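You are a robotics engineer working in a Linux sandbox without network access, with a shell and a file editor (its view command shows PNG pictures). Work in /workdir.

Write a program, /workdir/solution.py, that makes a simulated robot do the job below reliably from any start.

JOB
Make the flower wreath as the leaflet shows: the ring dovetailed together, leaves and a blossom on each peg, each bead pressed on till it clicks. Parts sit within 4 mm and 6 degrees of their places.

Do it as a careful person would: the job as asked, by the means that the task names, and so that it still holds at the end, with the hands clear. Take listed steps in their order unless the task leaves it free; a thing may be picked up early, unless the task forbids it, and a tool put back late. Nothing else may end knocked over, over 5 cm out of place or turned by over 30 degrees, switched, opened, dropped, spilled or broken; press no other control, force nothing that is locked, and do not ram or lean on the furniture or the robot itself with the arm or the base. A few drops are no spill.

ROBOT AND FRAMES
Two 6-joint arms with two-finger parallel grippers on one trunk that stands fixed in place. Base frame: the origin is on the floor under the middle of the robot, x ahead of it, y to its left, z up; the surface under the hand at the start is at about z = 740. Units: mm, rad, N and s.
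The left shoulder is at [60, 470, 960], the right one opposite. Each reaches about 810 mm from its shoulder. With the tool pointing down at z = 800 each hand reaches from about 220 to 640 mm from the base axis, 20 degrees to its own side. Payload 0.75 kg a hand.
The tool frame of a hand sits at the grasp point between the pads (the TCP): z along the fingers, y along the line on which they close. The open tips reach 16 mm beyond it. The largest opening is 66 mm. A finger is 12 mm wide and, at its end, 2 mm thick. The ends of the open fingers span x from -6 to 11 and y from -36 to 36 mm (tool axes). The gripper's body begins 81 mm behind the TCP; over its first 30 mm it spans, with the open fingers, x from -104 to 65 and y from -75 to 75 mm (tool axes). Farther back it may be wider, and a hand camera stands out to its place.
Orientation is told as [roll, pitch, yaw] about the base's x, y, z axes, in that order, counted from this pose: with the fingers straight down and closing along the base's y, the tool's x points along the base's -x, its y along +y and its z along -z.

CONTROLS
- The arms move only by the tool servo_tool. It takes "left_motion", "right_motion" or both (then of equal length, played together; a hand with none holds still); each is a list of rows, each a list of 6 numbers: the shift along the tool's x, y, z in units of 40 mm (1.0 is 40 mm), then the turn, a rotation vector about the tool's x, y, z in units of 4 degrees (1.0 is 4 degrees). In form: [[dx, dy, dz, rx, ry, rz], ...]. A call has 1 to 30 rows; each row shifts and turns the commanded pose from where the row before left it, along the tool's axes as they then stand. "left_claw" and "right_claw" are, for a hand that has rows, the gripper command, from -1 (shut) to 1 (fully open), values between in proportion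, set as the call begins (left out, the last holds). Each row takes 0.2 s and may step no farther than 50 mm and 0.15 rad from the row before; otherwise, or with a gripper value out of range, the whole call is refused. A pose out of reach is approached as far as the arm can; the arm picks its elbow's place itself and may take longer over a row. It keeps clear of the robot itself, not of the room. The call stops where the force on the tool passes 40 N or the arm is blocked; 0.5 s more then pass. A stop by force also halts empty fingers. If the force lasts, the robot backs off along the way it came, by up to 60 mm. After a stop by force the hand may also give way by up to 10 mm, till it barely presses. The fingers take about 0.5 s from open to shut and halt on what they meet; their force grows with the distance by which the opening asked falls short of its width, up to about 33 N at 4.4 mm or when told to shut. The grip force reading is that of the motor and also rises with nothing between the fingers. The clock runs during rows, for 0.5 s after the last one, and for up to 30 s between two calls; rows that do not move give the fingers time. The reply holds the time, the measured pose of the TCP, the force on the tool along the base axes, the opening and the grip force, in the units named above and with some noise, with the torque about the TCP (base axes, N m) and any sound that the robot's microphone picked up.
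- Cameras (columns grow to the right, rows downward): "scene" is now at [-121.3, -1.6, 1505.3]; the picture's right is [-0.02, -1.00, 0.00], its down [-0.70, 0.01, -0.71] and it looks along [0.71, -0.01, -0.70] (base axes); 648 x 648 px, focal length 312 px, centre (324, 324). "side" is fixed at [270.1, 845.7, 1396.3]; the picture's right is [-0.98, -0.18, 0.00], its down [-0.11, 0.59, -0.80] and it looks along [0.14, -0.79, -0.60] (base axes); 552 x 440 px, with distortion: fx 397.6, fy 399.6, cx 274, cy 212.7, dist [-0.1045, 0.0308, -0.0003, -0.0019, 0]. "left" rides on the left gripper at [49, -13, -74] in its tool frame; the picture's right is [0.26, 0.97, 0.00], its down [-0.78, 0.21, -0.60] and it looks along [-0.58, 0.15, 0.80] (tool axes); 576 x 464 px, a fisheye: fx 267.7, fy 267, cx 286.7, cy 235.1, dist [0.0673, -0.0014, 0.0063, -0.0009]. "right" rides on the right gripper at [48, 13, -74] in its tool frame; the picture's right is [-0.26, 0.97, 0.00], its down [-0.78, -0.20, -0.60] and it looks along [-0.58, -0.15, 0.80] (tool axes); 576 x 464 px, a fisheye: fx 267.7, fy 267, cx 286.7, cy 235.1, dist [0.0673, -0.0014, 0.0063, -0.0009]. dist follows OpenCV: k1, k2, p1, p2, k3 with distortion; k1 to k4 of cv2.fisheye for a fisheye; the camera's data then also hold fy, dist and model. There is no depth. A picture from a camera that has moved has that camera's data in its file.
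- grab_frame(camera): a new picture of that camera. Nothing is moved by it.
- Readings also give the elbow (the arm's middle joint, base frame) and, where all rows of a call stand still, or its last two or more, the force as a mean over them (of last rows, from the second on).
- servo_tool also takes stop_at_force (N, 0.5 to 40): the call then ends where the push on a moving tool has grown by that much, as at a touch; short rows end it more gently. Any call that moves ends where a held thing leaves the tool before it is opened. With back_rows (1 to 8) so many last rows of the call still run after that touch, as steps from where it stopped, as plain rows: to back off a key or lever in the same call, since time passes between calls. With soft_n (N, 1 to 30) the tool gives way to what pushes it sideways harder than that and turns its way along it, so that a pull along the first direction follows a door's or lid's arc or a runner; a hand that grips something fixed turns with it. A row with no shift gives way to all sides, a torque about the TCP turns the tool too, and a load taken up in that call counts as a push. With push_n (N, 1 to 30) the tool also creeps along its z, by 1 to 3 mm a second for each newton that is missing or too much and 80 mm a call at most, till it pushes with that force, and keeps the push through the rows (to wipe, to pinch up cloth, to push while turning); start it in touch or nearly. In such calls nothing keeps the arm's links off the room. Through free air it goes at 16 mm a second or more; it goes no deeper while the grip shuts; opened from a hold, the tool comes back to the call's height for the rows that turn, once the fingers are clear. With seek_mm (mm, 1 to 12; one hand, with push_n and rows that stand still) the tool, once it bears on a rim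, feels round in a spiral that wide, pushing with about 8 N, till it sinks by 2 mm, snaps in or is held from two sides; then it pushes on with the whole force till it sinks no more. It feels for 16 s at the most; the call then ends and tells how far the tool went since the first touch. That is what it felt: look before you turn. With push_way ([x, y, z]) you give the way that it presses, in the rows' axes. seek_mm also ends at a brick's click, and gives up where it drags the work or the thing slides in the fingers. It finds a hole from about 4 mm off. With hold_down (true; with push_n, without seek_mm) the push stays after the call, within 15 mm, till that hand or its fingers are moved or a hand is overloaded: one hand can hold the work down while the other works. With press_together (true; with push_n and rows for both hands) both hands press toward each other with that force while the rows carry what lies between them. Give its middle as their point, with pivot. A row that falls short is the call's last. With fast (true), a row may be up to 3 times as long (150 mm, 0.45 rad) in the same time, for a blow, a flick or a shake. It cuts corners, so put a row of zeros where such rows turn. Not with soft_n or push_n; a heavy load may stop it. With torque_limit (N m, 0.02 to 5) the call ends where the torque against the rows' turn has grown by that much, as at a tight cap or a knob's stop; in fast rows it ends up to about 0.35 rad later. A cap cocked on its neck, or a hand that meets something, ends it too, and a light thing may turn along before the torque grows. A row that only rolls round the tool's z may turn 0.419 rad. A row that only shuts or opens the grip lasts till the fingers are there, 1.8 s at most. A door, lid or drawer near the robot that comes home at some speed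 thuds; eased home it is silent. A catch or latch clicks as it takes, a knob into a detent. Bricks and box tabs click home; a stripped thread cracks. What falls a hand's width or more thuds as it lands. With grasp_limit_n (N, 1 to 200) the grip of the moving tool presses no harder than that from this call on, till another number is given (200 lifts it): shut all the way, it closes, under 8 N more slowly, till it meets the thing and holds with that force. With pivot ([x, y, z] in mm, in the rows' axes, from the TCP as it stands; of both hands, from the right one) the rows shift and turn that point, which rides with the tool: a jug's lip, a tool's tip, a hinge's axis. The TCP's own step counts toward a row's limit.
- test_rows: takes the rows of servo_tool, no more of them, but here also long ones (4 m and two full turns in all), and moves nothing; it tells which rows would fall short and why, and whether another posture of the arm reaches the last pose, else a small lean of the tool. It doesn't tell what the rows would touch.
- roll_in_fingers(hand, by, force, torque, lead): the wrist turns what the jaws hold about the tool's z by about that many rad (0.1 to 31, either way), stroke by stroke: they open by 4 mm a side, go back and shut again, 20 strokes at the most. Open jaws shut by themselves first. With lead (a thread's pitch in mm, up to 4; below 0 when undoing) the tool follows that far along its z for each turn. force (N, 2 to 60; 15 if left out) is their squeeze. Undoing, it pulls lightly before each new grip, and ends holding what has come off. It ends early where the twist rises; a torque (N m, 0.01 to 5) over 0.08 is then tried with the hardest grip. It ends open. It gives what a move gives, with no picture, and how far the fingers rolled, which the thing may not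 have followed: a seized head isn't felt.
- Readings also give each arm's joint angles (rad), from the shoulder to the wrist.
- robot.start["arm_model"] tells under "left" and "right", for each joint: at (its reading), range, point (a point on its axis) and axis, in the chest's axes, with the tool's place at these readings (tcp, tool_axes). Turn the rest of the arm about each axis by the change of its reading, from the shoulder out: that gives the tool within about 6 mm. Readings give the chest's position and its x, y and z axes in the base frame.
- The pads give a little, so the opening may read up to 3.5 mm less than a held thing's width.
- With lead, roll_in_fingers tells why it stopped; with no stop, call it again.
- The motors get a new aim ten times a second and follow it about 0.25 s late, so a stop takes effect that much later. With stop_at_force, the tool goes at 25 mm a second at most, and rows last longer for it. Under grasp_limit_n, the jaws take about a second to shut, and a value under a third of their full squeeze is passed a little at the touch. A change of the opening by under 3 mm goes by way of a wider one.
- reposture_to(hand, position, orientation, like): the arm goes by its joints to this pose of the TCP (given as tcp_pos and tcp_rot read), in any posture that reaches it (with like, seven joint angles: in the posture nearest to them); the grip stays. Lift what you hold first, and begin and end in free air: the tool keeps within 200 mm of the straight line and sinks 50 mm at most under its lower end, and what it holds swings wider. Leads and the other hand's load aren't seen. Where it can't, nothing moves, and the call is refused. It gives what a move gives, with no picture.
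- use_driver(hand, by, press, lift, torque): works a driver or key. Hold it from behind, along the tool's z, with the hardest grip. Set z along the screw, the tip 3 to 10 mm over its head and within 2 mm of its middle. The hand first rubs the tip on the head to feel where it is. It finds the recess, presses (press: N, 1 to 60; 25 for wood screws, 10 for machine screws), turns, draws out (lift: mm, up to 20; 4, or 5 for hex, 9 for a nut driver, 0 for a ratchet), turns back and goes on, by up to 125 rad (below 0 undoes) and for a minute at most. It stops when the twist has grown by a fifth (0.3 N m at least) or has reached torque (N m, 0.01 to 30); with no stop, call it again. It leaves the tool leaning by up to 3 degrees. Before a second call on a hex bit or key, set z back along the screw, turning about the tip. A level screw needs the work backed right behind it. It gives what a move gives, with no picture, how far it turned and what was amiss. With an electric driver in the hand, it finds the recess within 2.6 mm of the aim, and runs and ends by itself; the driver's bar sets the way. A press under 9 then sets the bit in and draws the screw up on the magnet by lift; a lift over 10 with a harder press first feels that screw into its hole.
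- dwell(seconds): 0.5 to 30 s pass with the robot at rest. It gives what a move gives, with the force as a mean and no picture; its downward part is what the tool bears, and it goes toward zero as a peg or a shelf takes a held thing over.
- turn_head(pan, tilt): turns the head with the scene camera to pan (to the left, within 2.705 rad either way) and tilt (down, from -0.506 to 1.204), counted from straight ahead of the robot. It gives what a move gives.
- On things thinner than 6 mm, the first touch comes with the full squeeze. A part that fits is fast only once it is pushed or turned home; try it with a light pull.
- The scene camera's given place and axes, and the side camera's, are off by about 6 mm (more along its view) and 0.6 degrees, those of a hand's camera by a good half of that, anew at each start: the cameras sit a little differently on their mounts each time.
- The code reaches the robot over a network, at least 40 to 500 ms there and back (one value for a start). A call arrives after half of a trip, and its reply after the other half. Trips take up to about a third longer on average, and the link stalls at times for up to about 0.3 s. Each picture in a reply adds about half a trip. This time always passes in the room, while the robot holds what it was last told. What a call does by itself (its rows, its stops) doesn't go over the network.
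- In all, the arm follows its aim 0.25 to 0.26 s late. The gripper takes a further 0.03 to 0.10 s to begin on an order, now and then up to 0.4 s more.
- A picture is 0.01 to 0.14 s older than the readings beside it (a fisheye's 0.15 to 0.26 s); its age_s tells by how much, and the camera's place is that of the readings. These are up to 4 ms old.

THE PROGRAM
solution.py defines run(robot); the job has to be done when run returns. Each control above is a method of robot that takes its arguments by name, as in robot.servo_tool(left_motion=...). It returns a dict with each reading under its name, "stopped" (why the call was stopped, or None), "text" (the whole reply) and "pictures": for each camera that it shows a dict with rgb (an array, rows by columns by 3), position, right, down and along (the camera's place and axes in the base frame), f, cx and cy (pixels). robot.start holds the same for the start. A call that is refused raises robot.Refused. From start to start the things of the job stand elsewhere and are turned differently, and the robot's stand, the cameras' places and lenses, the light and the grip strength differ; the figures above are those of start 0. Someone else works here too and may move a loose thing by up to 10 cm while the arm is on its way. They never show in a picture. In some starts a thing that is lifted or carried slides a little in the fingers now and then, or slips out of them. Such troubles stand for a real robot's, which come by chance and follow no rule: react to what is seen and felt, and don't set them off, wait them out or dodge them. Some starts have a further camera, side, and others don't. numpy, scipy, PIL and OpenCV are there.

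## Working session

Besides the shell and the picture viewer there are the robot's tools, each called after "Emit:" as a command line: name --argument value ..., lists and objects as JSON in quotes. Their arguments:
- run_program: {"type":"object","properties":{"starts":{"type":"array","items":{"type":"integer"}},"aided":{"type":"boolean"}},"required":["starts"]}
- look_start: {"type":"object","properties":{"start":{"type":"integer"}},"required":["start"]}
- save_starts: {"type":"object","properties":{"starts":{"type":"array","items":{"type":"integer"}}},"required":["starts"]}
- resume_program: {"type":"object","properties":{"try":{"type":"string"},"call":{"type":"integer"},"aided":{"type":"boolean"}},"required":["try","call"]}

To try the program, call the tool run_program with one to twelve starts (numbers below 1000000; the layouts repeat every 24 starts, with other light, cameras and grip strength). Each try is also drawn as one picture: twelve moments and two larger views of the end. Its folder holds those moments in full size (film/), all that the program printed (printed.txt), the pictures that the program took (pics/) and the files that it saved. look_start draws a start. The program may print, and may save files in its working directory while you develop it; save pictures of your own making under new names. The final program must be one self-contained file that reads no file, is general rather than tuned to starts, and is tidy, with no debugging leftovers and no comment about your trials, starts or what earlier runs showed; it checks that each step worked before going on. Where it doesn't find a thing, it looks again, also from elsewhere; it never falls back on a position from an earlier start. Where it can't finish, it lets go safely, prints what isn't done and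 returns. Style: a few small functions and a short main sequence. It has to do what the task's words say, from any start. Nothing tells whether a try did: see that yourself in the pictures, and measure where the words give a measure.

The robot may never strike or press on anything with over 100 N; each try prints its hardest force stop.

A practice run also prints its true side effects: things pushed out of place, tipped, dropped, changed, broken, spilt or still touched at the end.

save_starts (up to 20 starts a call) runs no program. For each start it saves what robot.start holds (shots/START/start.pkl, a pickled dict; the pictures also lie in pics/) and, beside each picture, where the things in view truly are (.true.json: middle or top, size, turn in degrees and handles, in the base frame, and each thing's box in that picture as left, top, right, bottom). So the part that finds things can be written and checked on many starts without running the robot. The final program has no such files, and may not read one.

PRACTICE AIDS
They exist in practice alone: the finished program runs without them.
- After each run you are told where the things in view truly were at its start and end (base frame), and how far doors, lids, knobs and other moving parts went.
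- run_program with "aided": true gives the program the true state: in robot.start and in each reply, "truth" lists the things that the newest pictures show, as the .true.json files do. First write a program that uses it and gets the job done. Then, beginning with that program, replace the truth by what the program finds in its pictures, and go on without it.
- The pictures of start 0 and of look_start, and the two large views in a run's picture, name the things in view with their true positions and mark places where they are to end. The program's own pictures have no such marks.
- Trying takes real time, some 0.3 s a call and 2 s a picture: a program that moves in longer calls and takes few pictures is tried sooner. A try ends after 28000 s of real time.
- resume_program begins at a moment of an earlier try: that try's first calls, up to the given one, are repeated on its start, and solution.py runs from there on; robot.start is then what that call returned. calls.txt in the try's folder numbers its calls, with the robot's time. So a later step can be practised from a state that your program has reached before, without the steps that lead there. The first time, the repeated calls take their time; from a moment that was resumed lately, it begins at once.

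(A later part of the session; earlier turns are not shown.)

```bash
cd /workdir && cat src/g_skills.py
```

```text
# ----------------------------------------------------------------------------- handling

CARRY_HEIGHT = TABLE + 62
ORIGIN = np.zeros((1, 3))

# A segment's dovetail or peg for the held thing. seat(height) is the thing's pose when its points are that
# far over their places, entry the height at which they go in, and tolerance how well they must be aimed.
Fitting = collections.namedtuple("Fitting", "segment seat points entry tolerance")


def headroom(world, arm, hand):
    """How far hand and load are above the height at which they pass over everything."""
    points = hand_points(60)
    if arm.held:
        points = np.vstack([points, apply(arm.held.T, at_height(arm.held.solids[0].rim, 0))])
    points = apply(hand, points)
    room = (points[:, 2] - CARRY_HEIGHT).min()
    for leaflet in world.of_kind("leaflet"):
        local = apply(inv(leaflet.T), points)
        room = min(room, (2 * local[:, 2] - 30 + 4 * np.maximum(0, abs(local[:, 1]) - 235)).min())
    return room


def travel(world, arm, hand, opening=None):
    """Goes up, over everything, and down to this pose or as near over it as is safe."""
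    lack = -headroom(world, arm, arm.hand())
    start = arm.joints_for(raised(arm.hand(), max(0, lack)))
    end = np.clip(arm.joints_for(raised(hand, max(0, -headroom(world, arm, hand)))), LOWEST - SPARE, HIGHEST + SPARE)
    path = list(np.linspace(arm.q, start, 2 + int(lack / 20))[1:]) if lack > 5 else []
    for q in np.linspace(start, end, 2 + int(norm((end - start) * (14, 12, 10, 6, 8, 8))))[1:]:
        for _ in range(2):
            q[1] += min(0, headroom(world, arm, arm.hand(q))) / norm(chain(q)[:2, 3])
        path.append(q)
    arm.follow(path, opening, rest=3)


def park(world, arm):
    """Takes the arm out to its own side, clear of the other arm and of the head's view."""
    if not arm.parked:
        hand = pose((330, 620 * arm.sign, 990)) @ DOWN
        if arm.hand()[2, 3] < 950:
            travel(world, arm, hand, 66)
        arm.reposture(arm.joints_for(hand))
        arm.parked = True


def make_way(world, arm):
    for other in world.arms:
        if other is not arm:
            park(world, other)


def viewpoint(arm, at, distance, heading):
    """A hand pose that shows the point well, turned as near to the heading as the arm allows."""
    turns = list(itertools.product(np.arange(-pi, pi, pi / 12), (-0.6, -0.3, 0, 0.3, 0.6, 0.9)))
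    hands = np.array([pose(at, (heading + yaw) * UP) @ about("y", lean) for yaw, lean in turns])
    hands = hands @ DOWN @ pose((0.25 * distance - 20, 0, -distance))
    costs = arm.strain(hands) + [abs(yaw) + abs(lean - 0.15) + 8 * max(0, -lean) for yaw, lean in turns]
    if np.isfinite(costs.min()):
        return hands[costs.argmin()]
    return viewpoint(arm, 0.9 * at + 0.1 * np.array([450, 350 * arm.sign, TABLE]), distance, heading)


def inspect(world, at, distance, heading=0.0, arm=None):
    """Brings the camera of this arm, or else of the nearer one, over a point. Gives that arm."""
    arm = arm or min(world.arms, key=lambda arm: norm(at - arm.shoulder[:3, 3]) + 100 * arm.parked)
    make_way(world, arm)
    travel(world, arm, viewpoint(arm, at, distance, heading), 66)
    return arm


def get_bearings(world, arm):
    """Looks over the arm's side of the table, which also shows the errors of its readings."""
    mat, tray = world.of_kind("mat")[0], max(world.of_kind("tray"), key=lambda tray: arm.sign * tray.at[1])
    for heading in (0, 0.6, -0.6):
        inspect(world, apply(tray.T, (-20, -110 * arm.sign, 10)), 210, heading, arm)
        if world.anchor(arm):
            break
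    else:
        raise Trouble(f"the {arm.side} camera shows nothing known")
    for board, at, heading in ((tray, (-60, 110), 1.5), (tray, (110, 100), 0.3), (tray, (110, -90), -1.5),
                               (mat, (90, 40), -0.7), (mat, (-70, 30), -2)):
        world.look(inspect(world, apply(board.T, (at[0], at[1] * arm.sign, 10)), 120, heading * arm.sign, arm))


def offset(T, goal, points=ORIGIN):
    """How far these points of a body at T lie beside and above their places at the goal."""
    off = apply(T, points) - apply(goal, points)
    return norm(off[:, :2], axis=1).max(), off[:, 2].mean()


def line_up(arm, hand, tolerance, points=ORIGIN, free=True):
    """Comes down toward the pose in small steps, until the points are within the tolerance sideways."""
    lead = np.zeros(3)
    for turn in range(9):
        beside, above = offset(arm.hand(), hand, points)
        if beside < tolerance * (1 + turn / 12) and -1.5 < above < 2.5:
            break
        if turn > 1 or turn and not free:
            lead += 0.5 * (apply(hand, points) - apply(arm.hand(), points)).mean(0).clip(-2, 2) * (1, 1, 0)
        arm.glide(pose(lead) @ raised(hand, 0.4 * above if above > -1.5 else 2), pace=6, rest=1, free=free)
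    return pose(lead)


def sink(arm, hand, slack=0.6, press=3):
    """Lowers the hand to the pose, aiming up to press mm deeper if it stays short. Gives the height left."""
    for extra in np.arange(0, press + 0.1, 1.5):
        arm.glide(raised(hand, -extra), pace=8, free=False)
        if offset(arm.hand(), hand)[1] < slack:
            break
    return offset(arm.hand(), hand)[1]


def grasp(world, move):
    """Closes the fingers on the thing. For felt that lies flat, they first go down to the ground."""
    _, arm, thing, hold, width, _ = move
    if not np.isfinite(move.cost):
        raise Trouble(f"no hand can get at a {thing.kind}")
    planned, gape = thing.T @ hold, width + 2 * FINGER_GAP

    def confirm():
        world.expect(arm, thing)
        if norm(step_to(planned, thing.T @ hold) * np.repeat([1, max(thing.size, 20)], 3)) > 8:
            raise Trouble(f"the {thing.kind} lies otherwise than planned")

    make_way(world, arm)
    travel(world, arm, planned, 66)
    confirm()
    arm.glide(raised(thing.T @ hold, 20), opening=max(gape, 40))
    confirm()
    arm.glide(raised(thing.T @ hold, 12), opening=gape, rest=0)
    line_up(arm, raised(thing.T @ hold, 6), 1.5)
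    thin = thing.kind in SYMMETRY and thing.at[2] < world.ground(thing.at[None])[0] + 3
    if sink(arm, thing.T @ hold, -1.5 if thin else 0.6) < 2.5:
        arm.grip(0)
        if 0.65 * width - 2.5 < arm.opening < width + 4:
            arm.grasp_width = width
            return world.attach(thing, arm)
        arm.grip(gape)
    world.shake([thing], SHOVE / 10)
    raise Trouble(f"the grasp of the {thing.kind} failed")


def handle(world, move, put, *place, lift=25):
    """Takes hold of a thing and puts it in a place. It counts against the thing if that does not go through."""
    move.thing.failures += 1
    grasp(world, move)
    if lift:
        move.arm.glide(raised(move.arm.hand(), lift), pace=8, rest=0)
    put(world, move.arm, *place)
    move.thing.failures -= 1


def let_go(world, arm, goal):
    """Opens the fingers a little, draws the hand up and looks how the thing has come to rest."""
    thing = arm.held
    world.jolt()
    world.detach(arm)
    world.shake([thing], spread(1.5, 2, 3, 3))
    arm.grip(arm.grasp_width + 2 * FINGER_GAP + 1)
    arm.glide(raised(arm.hand(), 30), pace=10, rest=0)
    arm.glide(raised(arm.hand(), 20), opening=66)
    world.expect(arm, thing)
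    if thing.kind != "bead" and abs(thing.at[2] - goal[2, 3]) < 2.2 and tilt_of(thing.T) < 0.04:
        world.level(thing, goal[2, 3])


def hover(world, arm, fitting, ahead=0.0):
    """Carries the held thing to a little over the fitting.

    It measures on the way, first from so many mm farther toward the camera's side.
    """
    thing, (segment, seat, points, entry, _) = arm.held, fitting
    hand = aim(arm, seat(entry + 9), points)
    travel(world, arm, pose(ahead * hand[:3, 0] * (1, 1, 0)) @ hand)
    world.shake([thing], spread(0.5, 0.5, 1, 1))
    seen = world.expect(arm, thing)
    if not arm.reaches(aim(arm, seat(0), points)):
        raise Trouble(f"the {thing.kind} is held so that its place is out of reach")
    arm.glide(aim(arm, seat(entry + 9), points))
    if (seen | world.look(arm, thing)).isdisjoint(world.wreath.values()):
        world.miss(segment)


def set_down(world, arm, goal):
    """Puts the held thing on a free spot."""
    thing, planned = arm.held, goal @ inv(arm.held.T)
    travel(world, arm, planned)
    world.look(arm, thing)
    hand = goal @ inv(thing.T) if arm.reaches(goal @ inv(thing.T)) else planned
    arm.glide(raised(hand, 12), rest=0)
    line_up(arm, raised(hand, 5), 2.5)
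    sink(arm, hand, 1)
    let_go(world, arm, goal)


def tip_over(world, arm, goal):
    """Lets go of the held blossom as it leans on its edge, and looks where it has come to lie."""
    thing, hand = arm.held, goal @ inv(arm.held.T)
    travel(world, arm, hand)
    arm.glide(hand)
    world.detach(arm)
    thing.T = pose((*goal[:2, 3] - 20 * goal[:2, 2], world.ground(goal[None, :3, 3])[0]))
    world.shake([thing], 2 * SHOVE)
    arm.grip(66)
    world.expect(inspect(world, thing.at, 90, arm=arm), thing)


def lay_down(world, move):
    handle(world, move, tip_over if move.thing.face_down else set_down, move.goal)


def aim(arm, goal, points):
    """The hand's pose that brings the held thing to the goal. To spare the arm it may lean about these points."""
    swings, middle = np.arange(-0.1, 0.105, 0.01), apply(arm.held.T, points).mean(0)
    hands = goal @ inv(arm.held.T) @ np.array([pose(middle, (0, swing, 0)) for swing in swings]) @ pose(-middle)
    return hands[np.argmin(arm.strain(hands).clip(0, 25) + (swings / 0.03) ** 2)]


def rise(arm, hand, points):
    """Lifts the hand off what it touches, up to about this pose."""
    for extra in (1, 3, 5):
        arm.glide(raised(hand, extra), free=False)
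        if offset(arm.hand(), hand, points)[1] > -1.5:
            break


def peck(world, arm, fitting, dither, hinges):
    """One try at getting the held thing into the fitting, while it stays in the hinges. A miss is lifted clear."""
    (segment, seat, points, entry, tolerance), thing = fitting, arm.held

    def look():
        for hinge in hinges:
            world.drag(arm, hinge.segment, segment)
        world.look(arm, thing)

    lead = line_up(arm, dither @ aim(arm, seat(entry + 3), points), tolerance, apply(thing.T, points), not hinges)
    for depth, lead in ((3.5, lead @ dither), (5, pose())):
        sink(arm, lead @ aim(arm, seat(entry - depth), points), 1.3, 1.5)
        world.jolt()
        look()
        if engaged(thing, fitting):
            return
        beside, above = offset(thing.pose, seat(0), points)
        if above > entry - 0.8 or beside > 4:
            break
    rise(arm, aim(arm, seat(entry + 4.5), points), apply(thing.T, points))
    look()


def engaged(thing, fitting):
    beside, above = offset(thing.pose, fitting.seat(0), fitting.points)
    return thing.clicked or above < fitting.entry - 2.2 and beside < 4


def engage(world, arm, fittings):
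    """Gets the held thing into all of the fittings, trying round about their measured places."""
    thing, tries = arm.held, [0] * len(fittings)
    while not all(made := [engaged(thing, fitting) for fitting in fittings]):
        j = made.index(False)
        _, seat, points, entry, tolerance = fittings[j]
        if tries[j] == 10 or not arm.reaches(aim(arm, seat(entry), points)):
            world.lost |= {segment for segment in world.ring().values() if norm(segment.at - thing.at) < 120}
            raise Trouble(f"the {thing.kind} does not go in")
        dither = polar(tolerance * np.sqrt(max(0, tries[j] - 1) / 2), 2.4 * tries[j])
        peck(world, arm, fittings[j], pose((*dither, 0)), list(itertools.compress(fittings, made)))
        tries[j] += 1


def dovetail(world, arm, k):
    """Drops a segment into the joints of its neighbours.

    The joint behind the fingers comes first. It serves as a hinge while the one before the camera is made.
    """
    thing, ring = arm.held, world.ring()
    ahead = {way: apply(thing.T, joint(way))[:, 0].mean() for way in (-1, 1) if (k + way) % 6 in ring}

    def seat(way, height):
        hinged = apply(thing.pose, joint(-way))[:, 2].mean() < MAT + 6.8
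        other_end = height if len(ahead) == 1 else min(2, height) if hinged else height + 6.5
        asked, middle = flat(ring[(k + way) % 6].T @ round_ring(-way * pi / 3), MAT + height), joint(way).mean(0)
        return asked @ pose(middle, (way * (height - other_end) / RING, 0, 0)) @ pose(-middle)

    fittings = [Fitting(ring[(k + way) % 6], functools.partial(seat, way), joint(way), 9, 0.5)
                for way in sorted(ahead, key=ahead.get)]
    hover(world, arm, fittings[0], np.clip(max(ahead.values()) - 15, 0, 30))
    engage(world, arm, fittings)
    sink(arm, aim(arm, gap_in(ring, k), ORIGIN), 1.5)
    let_go(world, arm, gap_in(ring, k))


def thread(world, arm, k, spin):
    """Slips a leaf spray, a blossom or a bead over peg number k."""
    segment, entry = world.ring()[k], PEG_TOP - 1 - spin[2, 3] - arm.held.solids[0].low
    peg = Fitting(segment, lambda height: flat(segment.T, MAT + height) @ spin, ORIGIN, entry, 0.9)
    hover(world, arm, peg)
    engage(world, arm, [peg])
    settle(world, arm, k)


def settle(world, arm, k):
    """Takes the held thing down its peg. Felt is let go before the finger tips touch what lies below."""
    thing, below = arm.held, world.stack(k)[-1]
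    seats = seat_of(world.ring(), thing.kind, k) @ spins(thing.kind)
    seat = seats[np.argmax(seats[:, :3, 0] @ thing.pose[:3, 0])]
    hand = aim(arm, seat, ORIGIN)
    if thing.kind == "bead":
        sink(arm, hand, press=0)
        press_home(world, arm)
    else:
        tips = apply(hand, np.vstack(both_fingers(TIP, arm.opening)))[:, 2].min()
        hand = raised(hand, max(1, below.at[2] + below.solids[0].high + 1.2 - tips))
        lead = line_up(arm, raised(hand, 3), 0.8, thing.T[None, :3, 3], free=False) if offset(arm.hand(), hand)[1] > 3 else pose()
        sink(arm, lead @ hand, 1.5, 1.5)
    let_go(world, arm, seat)


def press_home(world, arm):
    """Bears down on the held bead, harder and harder, until it clicks."""
    start, lead = arm.joints_for(raised(arm.hand(), -2)), arm.lead_per_newton()
    for force in range(3, 22, 3):
        arm.follow([start + (force - 1.5) * lead, start + force * lead], free=False)
        if arm.held.clicked:
            break
    arm.follow([arm.q], free=False)
    world.jolt()
    if not arm.held.clicked:
        raise Trouble("the bead does not click")
```

```bash
cd /workdir && cat src/f_plan.py src/h_main.py
```

```text
# ----------------------------------------------------------------------------- planning

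# Where a part can be held: a frame whose x runs from finger to finger, the width there, and a penalty.
HOLDS = {
    "bow": [(raised(round_ring(radians(angle)), 3), 42, abs(angle) / 30) for angle in (-12, 12, -22, 22)],
    "segment": [(raised(round_ring(radians(angle)), 3), 42, abs(angle) / 30) for angle in (0, -11, 11, -22, 22)]
               + [(pose((0, 0, 16), k * pi / 4 * UP), 6, 20) for k in range(4)],
    "leaf": [(about("z", pi / 2), 20.4, 0)] + [(pose((x, 0, 0), pi / 2 * UP), 44.5, 0.7) for x in (-27, 27)],
    "bead": [(pose((0, 0, -2.5), (k + 4) * pi / 8 * UP), 16, 0) for k in range(8)],
    **{hue: [(spin @ pose((2.5, 0, -1.3)), 50, 0) for spin in spins(hue)]
            + [(spin @ pose((5.9, 0, -1.3), pi / 2 * UP), 54, 8) for spin in spins(hue)] for hue in BLOSSOM_ORDER},
}
NOTCHES = [(spin @ pose((-6, 0, -1.3), pi / 2 * UP), 50, 0) for spin in spins("pink")]
LEANS = {**{lean: 4 * (lean - 0.15) ** 2 for lean in radians([-42, -32, -22, -11, 0, 11, 21, 30, 37])},
         radians(-46): 10, radians(43): 8}
ROLLS = (0, -0.1, 0.1, -0.22, 0.22, -0.4, 0.4)
FINGER_GAP = 4.5
DETOUR = 9.0
Move = collections.namedtuple("Move", "cost arm thing grasp width goal")


def grasps(thing, T, ground, roll=0.0):
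    """All grasps of a thing that lies at T: the hand's poses in its frame, the widths and the penalties.

    The hand leans about the line between the fingers, and rolls so that one of them is the higher.
    A blossom that is not on a stand is best taken by two notches, or it may be squeezed out.
    """
    frame, holds, found = np.eye(4), HOLDS[thing.kind], []
    if thing.kind == "bead" and tilt_of(T) > 0.8:
        frame, holds = about("y", -tilt_of(T)), holds[:1] + [(hold, width, 25) for hold, width, _ in holds[1:]]
    if thing.kind in BLOSSOM_ORDER and T[2, 3] < ground + 6:
        holds = NOTCHES + [(hold, width, penalty + 6) for hold, width, penalty in holds]
    for (hold, width, penalty), side, lean in itertools.product(holds, (-1, 1), LEANS):
        slant, skew = np.sin(lean), abs(roll) * width / 2
        corner = max(hold[2, 3] - 2.5 * abs(slant), min(0, ground - T[2, 3]) + 0.5 + 2 * skew)
        tips = pose((-4 * slant * (thing.kind in SYMMETRY), 0, corner + 5 * abs(slant) - skew - hold[2, 3]), (roll, 0, 0))
        penalty += np.inf if roll and corner > thing.solids[0].high - 1.3 else LEANS[lean] + 30 * abs(roll)
        found.append((frame @ hold @ about("z", side * pi / 2) @ tips @ about("y", lean) @ DOWN, width, penalty))
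    return [np.array(column) for column in zip(*found)]


def hand_points(width):
    """Points on all that the fingers sweep as they shut on this width, and round the gripper's body."""
    finger = np.array([(x, y, -back) for back in (0, 4, 9, 15, 22, 30, 40, 55, 70)
                       for x in np.linspace(-5 - back / 3, 5 + back / 4, 4)
                       for y in (back / 10, FINGER_GAP + 1.7 + 0.45 * back)])
    body = [(x, y, z) for x, z, half in ((-112, -112, 30), (-90, -114, 30), (-35, -90, 80), (25, -90, 80),
                                         (60, -72, 30), (75, -86, 30)) for y in np.arange(-half, half + 1, 10)]
    return np.vstack(both_fingers(finger, width) + [body])


def clearance(world, points, things):
    """For each row of points, how near it comes to the table or one of the things. Height counts more."""
    room = 3 * (points[..., 2] - TABLE).min(1)
    low, high = points.min(1), points.max(1)
    for thing in things:
        near = norm(np.clip(thing.at, low, high) - thing.at, axis=1) < thing.size + 15
        if near.any():
            local = apply(inv(thing.T), points[near])
            for solid in thing.solids:
                distance = np.maximum(solid.beside(local), 3 * (local[..., 2] - solid.high))
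                room[near] = np.minimum(room[near], distance.min(1))
    return room


def effort(world, arm, thing, hands, widths, among=True):
    """What it costs to hold the thing with each of these hand poses; infinite where that cannot be done."""
    shape, hands = hands.shape[:-2], hands.reshape(-1, 4, 4)
    cost, widths = arm.strain(hands), np.broadcast_to(widths, shape).ravel()
    others = [other for other in world.boards + world.fixtures + world.parts if other is not thing]
    for width in set(widths[np.isfinite(cost)]) if among else ():
        alike = np.flatnonzero(np.isfinite(cost) & (widths == width))
        for some in np.array_split(alike, 1 + len(alike) // 1000):
            room = clearance(world, apply(hands[some], hand_points(width)), others)
            cost[some] += np.where(room > -1, 4 * np.exp(-room.clip(-1) / 1.2), np.inf)
    return cost.reshape(shape)


def blindness(world, thing, goals, hands):
    """For each goal and grasp of a segment, how badly the camera would show the joints to be made."""
    costs = np.zeros((len(goals), len(hands)))
    ring = [segment.at for segment in world.ring().values() if thing.solids[0] is BOARD and segment is not thing]
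    ahead = {way: apply(inv(hands), joint(way))[..., 0].mean(1) for way in (-1, 1)}
    for cost, goal in zip(costs, goals if ring else ()):
        ways = [way for way in (-1, 1) if norm(ring - (goal @ round_ring(way * pi / 3))[:3, 3], axis=1).min() < 12]
        if len(ways) == 1:
            cost += np.interp(ahead[ways[0]], (-30, -5, 5, 35, 52, 62), (14, 7, 0, 0.5, 4.5, 14))
        elif ways:
            cost += np.interp(np.maximum(*ahead.values()), (10, 28, 40, 52, 62), (8, 0, 0.5, 2.5, 14))
    return costs


def put_effort(world, arm, thing, turned, hands, widths, among):
    """What it costs to put the thing down, for each goal, each of its like turns and each grasp."""
    return (1.5 * effort(world, arm, thing, raised(turned, 2)[:, :, None] @ hands, widths, among)
            + blindness(world, thing, turned[:, 0], hands)[:, None])


def like_turns(thing, goals):
    """For each goal the poses that are as good."""
    places = np.array([pose(goal[:3, 3]) for goal in goals])[:, None]
    return places @ spins(thing.kind) @ inv(places) @ np.array(goals)[:, None]


def direct_moves(world, thing, goals, among=True):
    """For each goal the cheapest way to carry the thing there in one grasp.

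    With among the hand keeps clear of what lies about the goals now. Each failure varies the choice.
    """
    leaves = [leaf for leaf in world.of_kind("leaf") if leaf.at[2] < thing.at[2] - 2]
    ground = world.ground(thing.at[None], leaves)[0]
    hands, (widths, *_), penalties = map(np.array, zip(*(grasps(thing, thing.T, ground, roll) for roll in ROLLS)))
    penalties += min(thing.failures, 3) * np.random.default_rng(thing.failures).uniform(-1, 1, len(widths))
    picks = [penalties + effort(world, arm, thing, thing.T @ hands, widths) for arm in world.arms]
    turned = like_turns(thing, goals)
    costs = np.full((len(goals), 2, turned.shape[1], len(widths)), np.inf)
    for side, (arm, pick) in enumerate(zip(world.arms, np.min(picks, axis=1))):
        good = np.isfinite(pick)
        if good.any():
            costs[:, side][..., good] = pick[good] + put_effort(world, arm, thing, turned, hands[0, good], widths[good], among)
    best = [np.unravel_index(cost.argmin(), cost.shape) for cost in costs]
    return [Move(cost.min(), world.arms[side], thing, hands[picks[side][:, k].argmin(), k], widths[k], goal[spin])
            for cost, goal, (side, spin, k) in zip(costs, turned, best)]


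def free_spots(world, thing, for_long=False):
    """Level poses on the mat or a tray with room round the thing; for_long, clear of the ring's place too."""
    places = at_height(grid((326, -400), (660, 600), 22).reshape(-1, 2), TABLE)
    places[:, 2] = world.ground(places) - thing.solids[0].low
    yaws = np.arange(0, 2 * pi / len(spins(thing.kind)) - 0.01, pi / 6)
    spots = np.array([pose(at, yaw * UP) for at in places for yaw in yaws])
    rim = thing.solids[0].rim[::5]
    points = apply(spots, at_height(np.vstack([disc(24), rim + 12 * unit(rim), rim / 2]), thing.solids[0].low))
    step = world.ground(points) - points[..., 2]
    others = [other for other in world.boards + world.fixtures + world.parts if other is not thing]
    good = (step[:, :16].min(1) > -1) & (step.max(1) < 1) & (points[:, 0, 2] > TABLE + 1)
    if for_long:
        good &= abs(norm(points[..., :2] - world.middle, axis=-1) - RING).min(1) > 38
    return spots[good][clearance(world, points[good] + 5 * UP, others) > 6]


def move_aside(world, thing, goals, for_long=False):
    """The cheapest move to a free spot from which the thing can go on to one of the goals."""
    spots = free_spots(world, thing, for_long)
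    if thing.upset:
        return (turn_blossom if thing.face_down else turn_bead)(world, thing, spots[::1 + len(spots) // 40])
    hands, widths, penalties = grasps(thing, np.eye(4), thing.solids[0].low)
    ends = {arm: penalties + put_effort(world, arm, thing, like_turns(thing, goals), hands, widths, not for_long).min((0, 1))
            for arm in world.arms}
    for among in (False, True):
        onward = [(ends[arm] + effort(world, arm, thing, spots[:, None] @ hands, widths, among)).min(1) for arm in ends]
        moves = direct_moves(world, thing, spots, among)
        order = np.argsort(np.min(onward, axis=0).clip(0, 3 * DETOUR) + [move.cost / 2 for move in moves])
        spots = spots[order[:24]]
    return moves[order[0]]


def turn_bead(world, bead, spots):
    """The move that brings a tipped bead as near to upright as one grasp allows."""
    moves = [move for tilt in (0.1, 0.3, 0.5, pi / 2, 2) if tilt < tilt_of(bead.T) + 0.3
             for move in direct_moves(world, bead, raised(spots, bead_height(tilt) - bead_height(0)) @ about("y", tilt))]
    return min(moves, key=lambda move: move.cost + 15 * tilt_of(move.goal))


def turn_blossom(world, blossom, spots):
    """The move that holds a face-down blossom on edge, well inside the table, leaning so that it falls on its back."""
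    goals = [raised(spot, 48) @ about("x", radians(110)) @ about("z", turn)
             for spot in spots for turn in radians(range(18, 360, 36))]
    return min(direct_moves(world, blossom, goals),
               key=lambda move: move.cost + 10 * abs((move.goal @ move.grasp)[2, 1]) + abs(move.goal[0, 3] - 480) / 30)


def direct_costs(world, things, goals):
    """A table of what it costs to bring each thing to each goal; a detour is the dearest way."""
    return np.reshape([min(move.cost, DETOUR) for thing in things for move in direct_moves(world, thing, goals, False)],
                      (-1, len(goals)))


def choose(world, things, goals, blockers):
    """The one of these like things that should go to the first goal, when the others go to the other goals."""
    costs = direct_costs(world, things, goals)
    costs[:, 0] += [norm(thing.at[:2] - world.middle) / 200 + thing.failures ** 2 - 6 * (thing in blockers) - 1000
                    for thing in things]
    return things[linear_sum_assignment(costs.T)[1][0]]


def nearest_spot(world, arm):
    """A free spot for what the arm holds, which it reaches with little effort."""
    thing = arm.held
    lie = about("y", tilt_of(thing.pose) * (thing.upset and thing.kind == "bead"))
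    spots = like_turns(thing, free_spots(world, thing) @ lie).reshape(-1, 4, 4)
    costs = arm.strain(spots @ inv(thing.T)) + norm(spots[:, :3, 3] - thing.at, axis=1) / 100
    some = np.argsort(costs)[:100]
    return spots[some[np.argmin(costs[some] + effort(world, arm, thing, raised(spots[some], 2) @ inv(thing.T), arm.grasp_width))]]


def plan_ring(world):
    """The bow's pose that leaves the least awkward work, and the number of the place to fill last."""
    mat = world.of_kind("mat")[0]
    world.middle = apply(mat.T, (-40, np.clip(-mat.at[1], -8, 8), 0))[:2]
    places = [pose((*world.middle, MAT), radians(10 * k) * UP) @ pose((RING, 0, 0)) for k in range(36)]
    total = np.zeros(36)
    for kind in SETS:
        costs = direct_costs(world, world.of_kind(kind), [place @ SEATS[kind] for place in places])
        for turn in range(36):
            table = costs[:, (turn + 6 * np.array(PLACES[kind])) % 36]
            total[turn] += table[linear_sum_assignment(table)].sum()
    bow = places[total.argmin()]
    hands, _, penalties = grasps(Thing("segment", pose()), pose(), 0)
    return bow, min(PLACES["segment"], key=lambda k: (
        penalties + world.arms[0].strain(bow @ round_ring(k * pi / 3) @ hands)).min())


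def gap_in(ring, k):
    """The pose that the neighbours ask of segment number k."""
    poses = [ring[(k + way) % 6].T @ round_ring(-way * pi / 3) for way in (-1, 1) if (k + way) % 6 in ring]
    return flat(stepped(poses[0], step_to(poses[0], poses[-1]) / 2), MAT)


def seat_of(ring, kind, k):
    """The pose that the ring asks of the part of this kind at place number k."""
    return gap_in(ring, k) if LAYERS[kind] == 0 else flat(ring[k].T, MAT) @ SEATS[kind]


def misfit(thing, seat):
    """How far the thing lies beside the seat and above it, and how far it is turned from it."""
    off, period = inv(seat) @ thing.pose, 2 * pi / len(spins(thing.kind))
    return norm(off[:2, 3]), off[2, 3], abs((yaw_of(off) + period / 2) % period - period / 2)


def sits(thing, seat):
    """Whether the thing rests in this place, and a bead only once it has clicked."""
    beside, above, twist = misfit(thing, seat)
    if thing.kind == "bead":
        return thing.clicked and beside < 30
    level = tilt_of(thing.pose) < 0.09 and (LAYERS[thing.kind] or abs(thing.pose[2, 1]) < 0.045)
    return beside < 3.5 and abs(above) < 2.9 and twist < 0.08 and level and not thing.face_down


def in_place(world, thing, k):
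    """Whether the thing sits where it belongs at place number k. The bow alone just lies level on the ring's line."""
    ring = world.ring()
    if LAYERS[thing.kind]:
        return sits(thing, seat_of(ring, thing.kind, k))
    beside = [j % 6 for j in (k - 1, k + 1) if j % 6 in ring]
    if thing.kind == "bow" and not beside:
        return sits(thing, flat(thing.T, MAT)) and norm(apply(thing.T, (-RING, 0, 0))[:2] - world.middle) < 20
    joined = [sits(thing, gap_in({j: ring[j]}, k)) for j in beside]
    return any(joined) and (k in ring or all(joined))


def in_the_way(world, kind, goal, things):
    """Those of the things that lie on this place or where the fingers need room."""
    solid = SHAPES[kind][0]
    points = apply(flat(goal, MAT), at_height(np.vstack([solid.widened(10), solid.rim, solid.rim / 2]), 2))[None]
    return [thing for thing in things if clearance(world, points, [thing])[0] < 7]
# ------------------------------------------------------------------------------ the job

def leads(world, last):
    """Gives places to look for lacking parts: the last known, what the head sees, then all over the table."""
    yield from last
    make_way(world, None)
    view = world.head.view()
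    world.hide_leaflet(view)
    yield from (T[:3, 3] for _, T in world.sightings(view, *PARTS_AREA))
    sweep = at_height(grid((-150, -400), (210, 680), 180) + world.boards[0].at[:2], TABLE)
    yield from sweep.transpose(1, 0, 2).reshape(-1, 3)[::-1]


def gather(world, kinds, last=()):
    """Looks about until no part of these kinds is lacking, or all places are tried."""
    places = enumerate(leads(world, last))
    while world.lacking() & set(kinds) and (place := next(places, None)):
        turn, at = place
        world.look(inspect(world, at, 110, -np.sign(at[1]) * (0.5, 2.2, -1)[turn % 3]))


def find_again(world, thing):
    """Seeks a thing that did not show where it was thought to be."""
    at = np.r_[thing.at[:2], TABLE]
    if thing in world.wreath.values():
        if any(thing in world.look(inspect(world, at, 100, heading), thing) for heading in (0, 1.5, -1.5)):
            return
        if len(world.ring()) == 6 and LAYERS[thing.kind] == 0 or thing.clicked:
            return
        strike_off(world, thing)
    world.parts.remove(thing)
    gather(world, [thing.kind], [at] * 3)
    for found in world.of_kind(thing.kind):
        found.failures += thing.failures * (norm(found.at - thing.at) < 15)


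def find_lost(world):
    for thing in list(world.lost):
        if thing in world.lost and thing in world.parts:
            find_again(world, thing)
        world.lost.discard(thing)


def strike_off(world, thing):
    """The thing, and what sits on it, no longer counts as a part of the wreath."""
    for (kind, k), part in list(world.wreath.items())[::-1]:
        if thing in world.stack(k) and LAYERS[kind] >= LAYERS[thing.kind]:
            del world.wreath[kind, k]


def recover(world):
    """Gets the hands free and clear after a mishap, and finds what has gone astray."""
    for arm in world.arms:
        if arm.held and arm.opening < 1.4:
            world.lost.add(arm.held)
            world.detach(arm)
        if arm.held and arm.held.clicked:
            let_go(world, arm, arm.held.pose)
        if not arm.parked:
            travel(world, arm, arm.hand())
            arm.reposture(arm.joints_for(raised(arm.hand(), 15)))
        if arm.held:
            set_down(world, arm, nearest_spot(world, arm))
    find_lost(world)


def attempt(action, world, *arguments):
    """Tells whether the action went through. After a mishap it makes ready for another try."""
    for turn in range(5):
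        try:
            recover(world) if turn else action(world, *arguments)
            return turn == 0
        except Trouble as trouble:
            print(f"Mishap: {trouble}.")
    return False


def check_wreath(world):
    """Has a fresh look at parts that seem to have left their places, and strikes off those that have."""
    for (kind, k), thing in list(world.wreath.items())[::-1]:
        locked = kind == "bead" or LAYERS[kind] == 0 and len(world.ring()) == 6
        if thing in world.stack(k) and not (locked or thing.stubborn or in_place(world, thing, k)):
            world.unsettle(thing, NUDGE)
            world.expect(inspect(world, thing.at, 70), thing)
            if not in_place(world, thing, k):
                strike_off(world, thing)


def review(world):
    """Looks the whole wreath over from two sides."""
    for side in (1, -1):
        world.jolt()
        world.look(inspect(world, apply(world.ring()[0].T, (-RING, 0, 0)) + (0, 60 * side, 0), 90, -side * pi / 2, world.arms[0]))
    check_wreath(world)


def straighten(world, thing, k):
    """Turns and lowers a part that is on its peg, but awry. Lifting it off might take the segment along."""
    thing.nudges += 1
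    twist = misfit(thing, seat_of(world.ring(), thing.kind, k))[2]
    handle(world, direct_moves(world, thing, [thing.T])[0], settle, k, lift=5 * (thing.kind == "leaf" and twist > 0.3))


def open_places(world, kind, bow):
    """About where the parts of this kind that are still loose will go, by number."""
    bow = world.wreath["bow", 0].T if ("bow", 0) in world.wreath else bow
    return {k: bow @ round_ring(k * pi / 3) @ SEATS[kind] for k in PLACES[kind] if (kind, k) not in world.wreath}


def advance(world, kind, k, bow):
    """Does the next thing toward getting a part of this kind into place number k."""
    find_lost(world)
    ring, things = world.ring(), [thing for thing in world.loose() if thing.kind == kind]
    for thing in things:
        on_peg = LAYERS[kind] > 0 and misfit(thing, ring[k].T)[0] < 3.5
        if in_place(world, thing, k) or on_peg and thing.stubborn:
            world.join(thing, k)
            return check_wreath(world)
        if on_peg and not thing.upset:
            return straighten(world, thing, k)
    if all(thing.doubtful for thing in things):
        gather(world, [kind])
        for thing in things:
            thing.failures -= 2 * (kind in world.lacking())
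        return
    goal = seat_of(ring, kind, k) if k or {1, 5} & set(ring) else bow
    blockers = in_the_way(world, kind, goal, world.loose())
    thing = choose(world, things, [goal] + [T for j, T in open_places(world, kind, bow).items() if j != k], blockers)
    first = next((other for other in blockers if other is not thing), thing)
    if first.kind == "bead" and not first.misfits and not first.inspected:
        first.inspected = True
        return world.expect(inspect(world, first.at, 50), first)
    if first is not thing:
        goals = list(open_places(world, first.kind, bow).values()) or [goal]
        return lay_down(world, move_aside(world, first, goals, for_long=True))
    move = direct_moves(world, thing, [goal])[0]
    if thing.upset or move.cost > DETOUR * (1 + thing.detours):
        thing.detours += not thing.upset
        return lay_down(world, move_aside(world, thing, [goal]))
    if goal is bow:
        return lay_down(world, move)
    if len(ring) == 5 and k not in ring:
        world.flex(1.5)
        world.look(inspect(world, goal[:3, 3], 60, yaw_of(goal), move.arm), ring[(k - 1) % 6], ring[(k + 1) % 6])
    if LAYERS[kind] == 0:
        return handle(world, move, dovetail, k)
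    return handle(world, move, thread, k, SEATS[kind] @ inv(goal) @ move.goal)


def steps_left(world, last=5):
    """The places that are still empty, in the leaflet's order. The ring is closed at number last."""
    steps = [("bow", 0)] + [("segment", k) for k in (*range(1, last), *range(5, last - 1, -1))]
    steps += [(kind, k) for layer in (["leaf"] * 5, BLOSSOM_ORDER, ["bead"] * 5) for k, kind in enumerate(layer, 1)]
    return [step for step in steps if step not in world.wreath]


def look_round(world):
    """Finds the boards with the head and the parts with the hands."""
    if not world.fixtures:
        make_way(world, None)
        if not any(world.survey(pan, tilt) for pan, tilt in ((0.1, 0.5), (0.1, 0.8), (-0.2, 0.65))):
            raise Trouble("the head does not see the mat")
    for arm in world.arms[::-1]:
        get_bearings(world, arm)
    find_lost(world)
    gather(world, SETS)
    world.mark_stands()


def build(world):
    """Works through the leaflet's steps until a last look finds all in place, or a step will not go."""
    bow, last = plan_ring(world)
    tries = collections.Counter()
    while (steps := steps_left(world, last)) and tries[steps[0]] < 20:
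        tries[steps[0]] += 1
        attempt(advance, world, *steps[0], bow)
        if not steps_left(world):
            attempt(review, world)


def report(world):
    awry = [(kind, k) for (kind, k), thing in world.wreath.items() if not in_place(world, thing, k)]
    for kind, k in steps_left(world) + awry:
        print(f"Not done: the {kind} at place {k}, counted round the ring from the bow.")


def run(robot):
    world = World(robot)
    if any(attempt(look_round, world) for _ in range(3)):
        build(world)
    attempt(recover, world)
    attempt(make_way, world, None)
    report(world)
```

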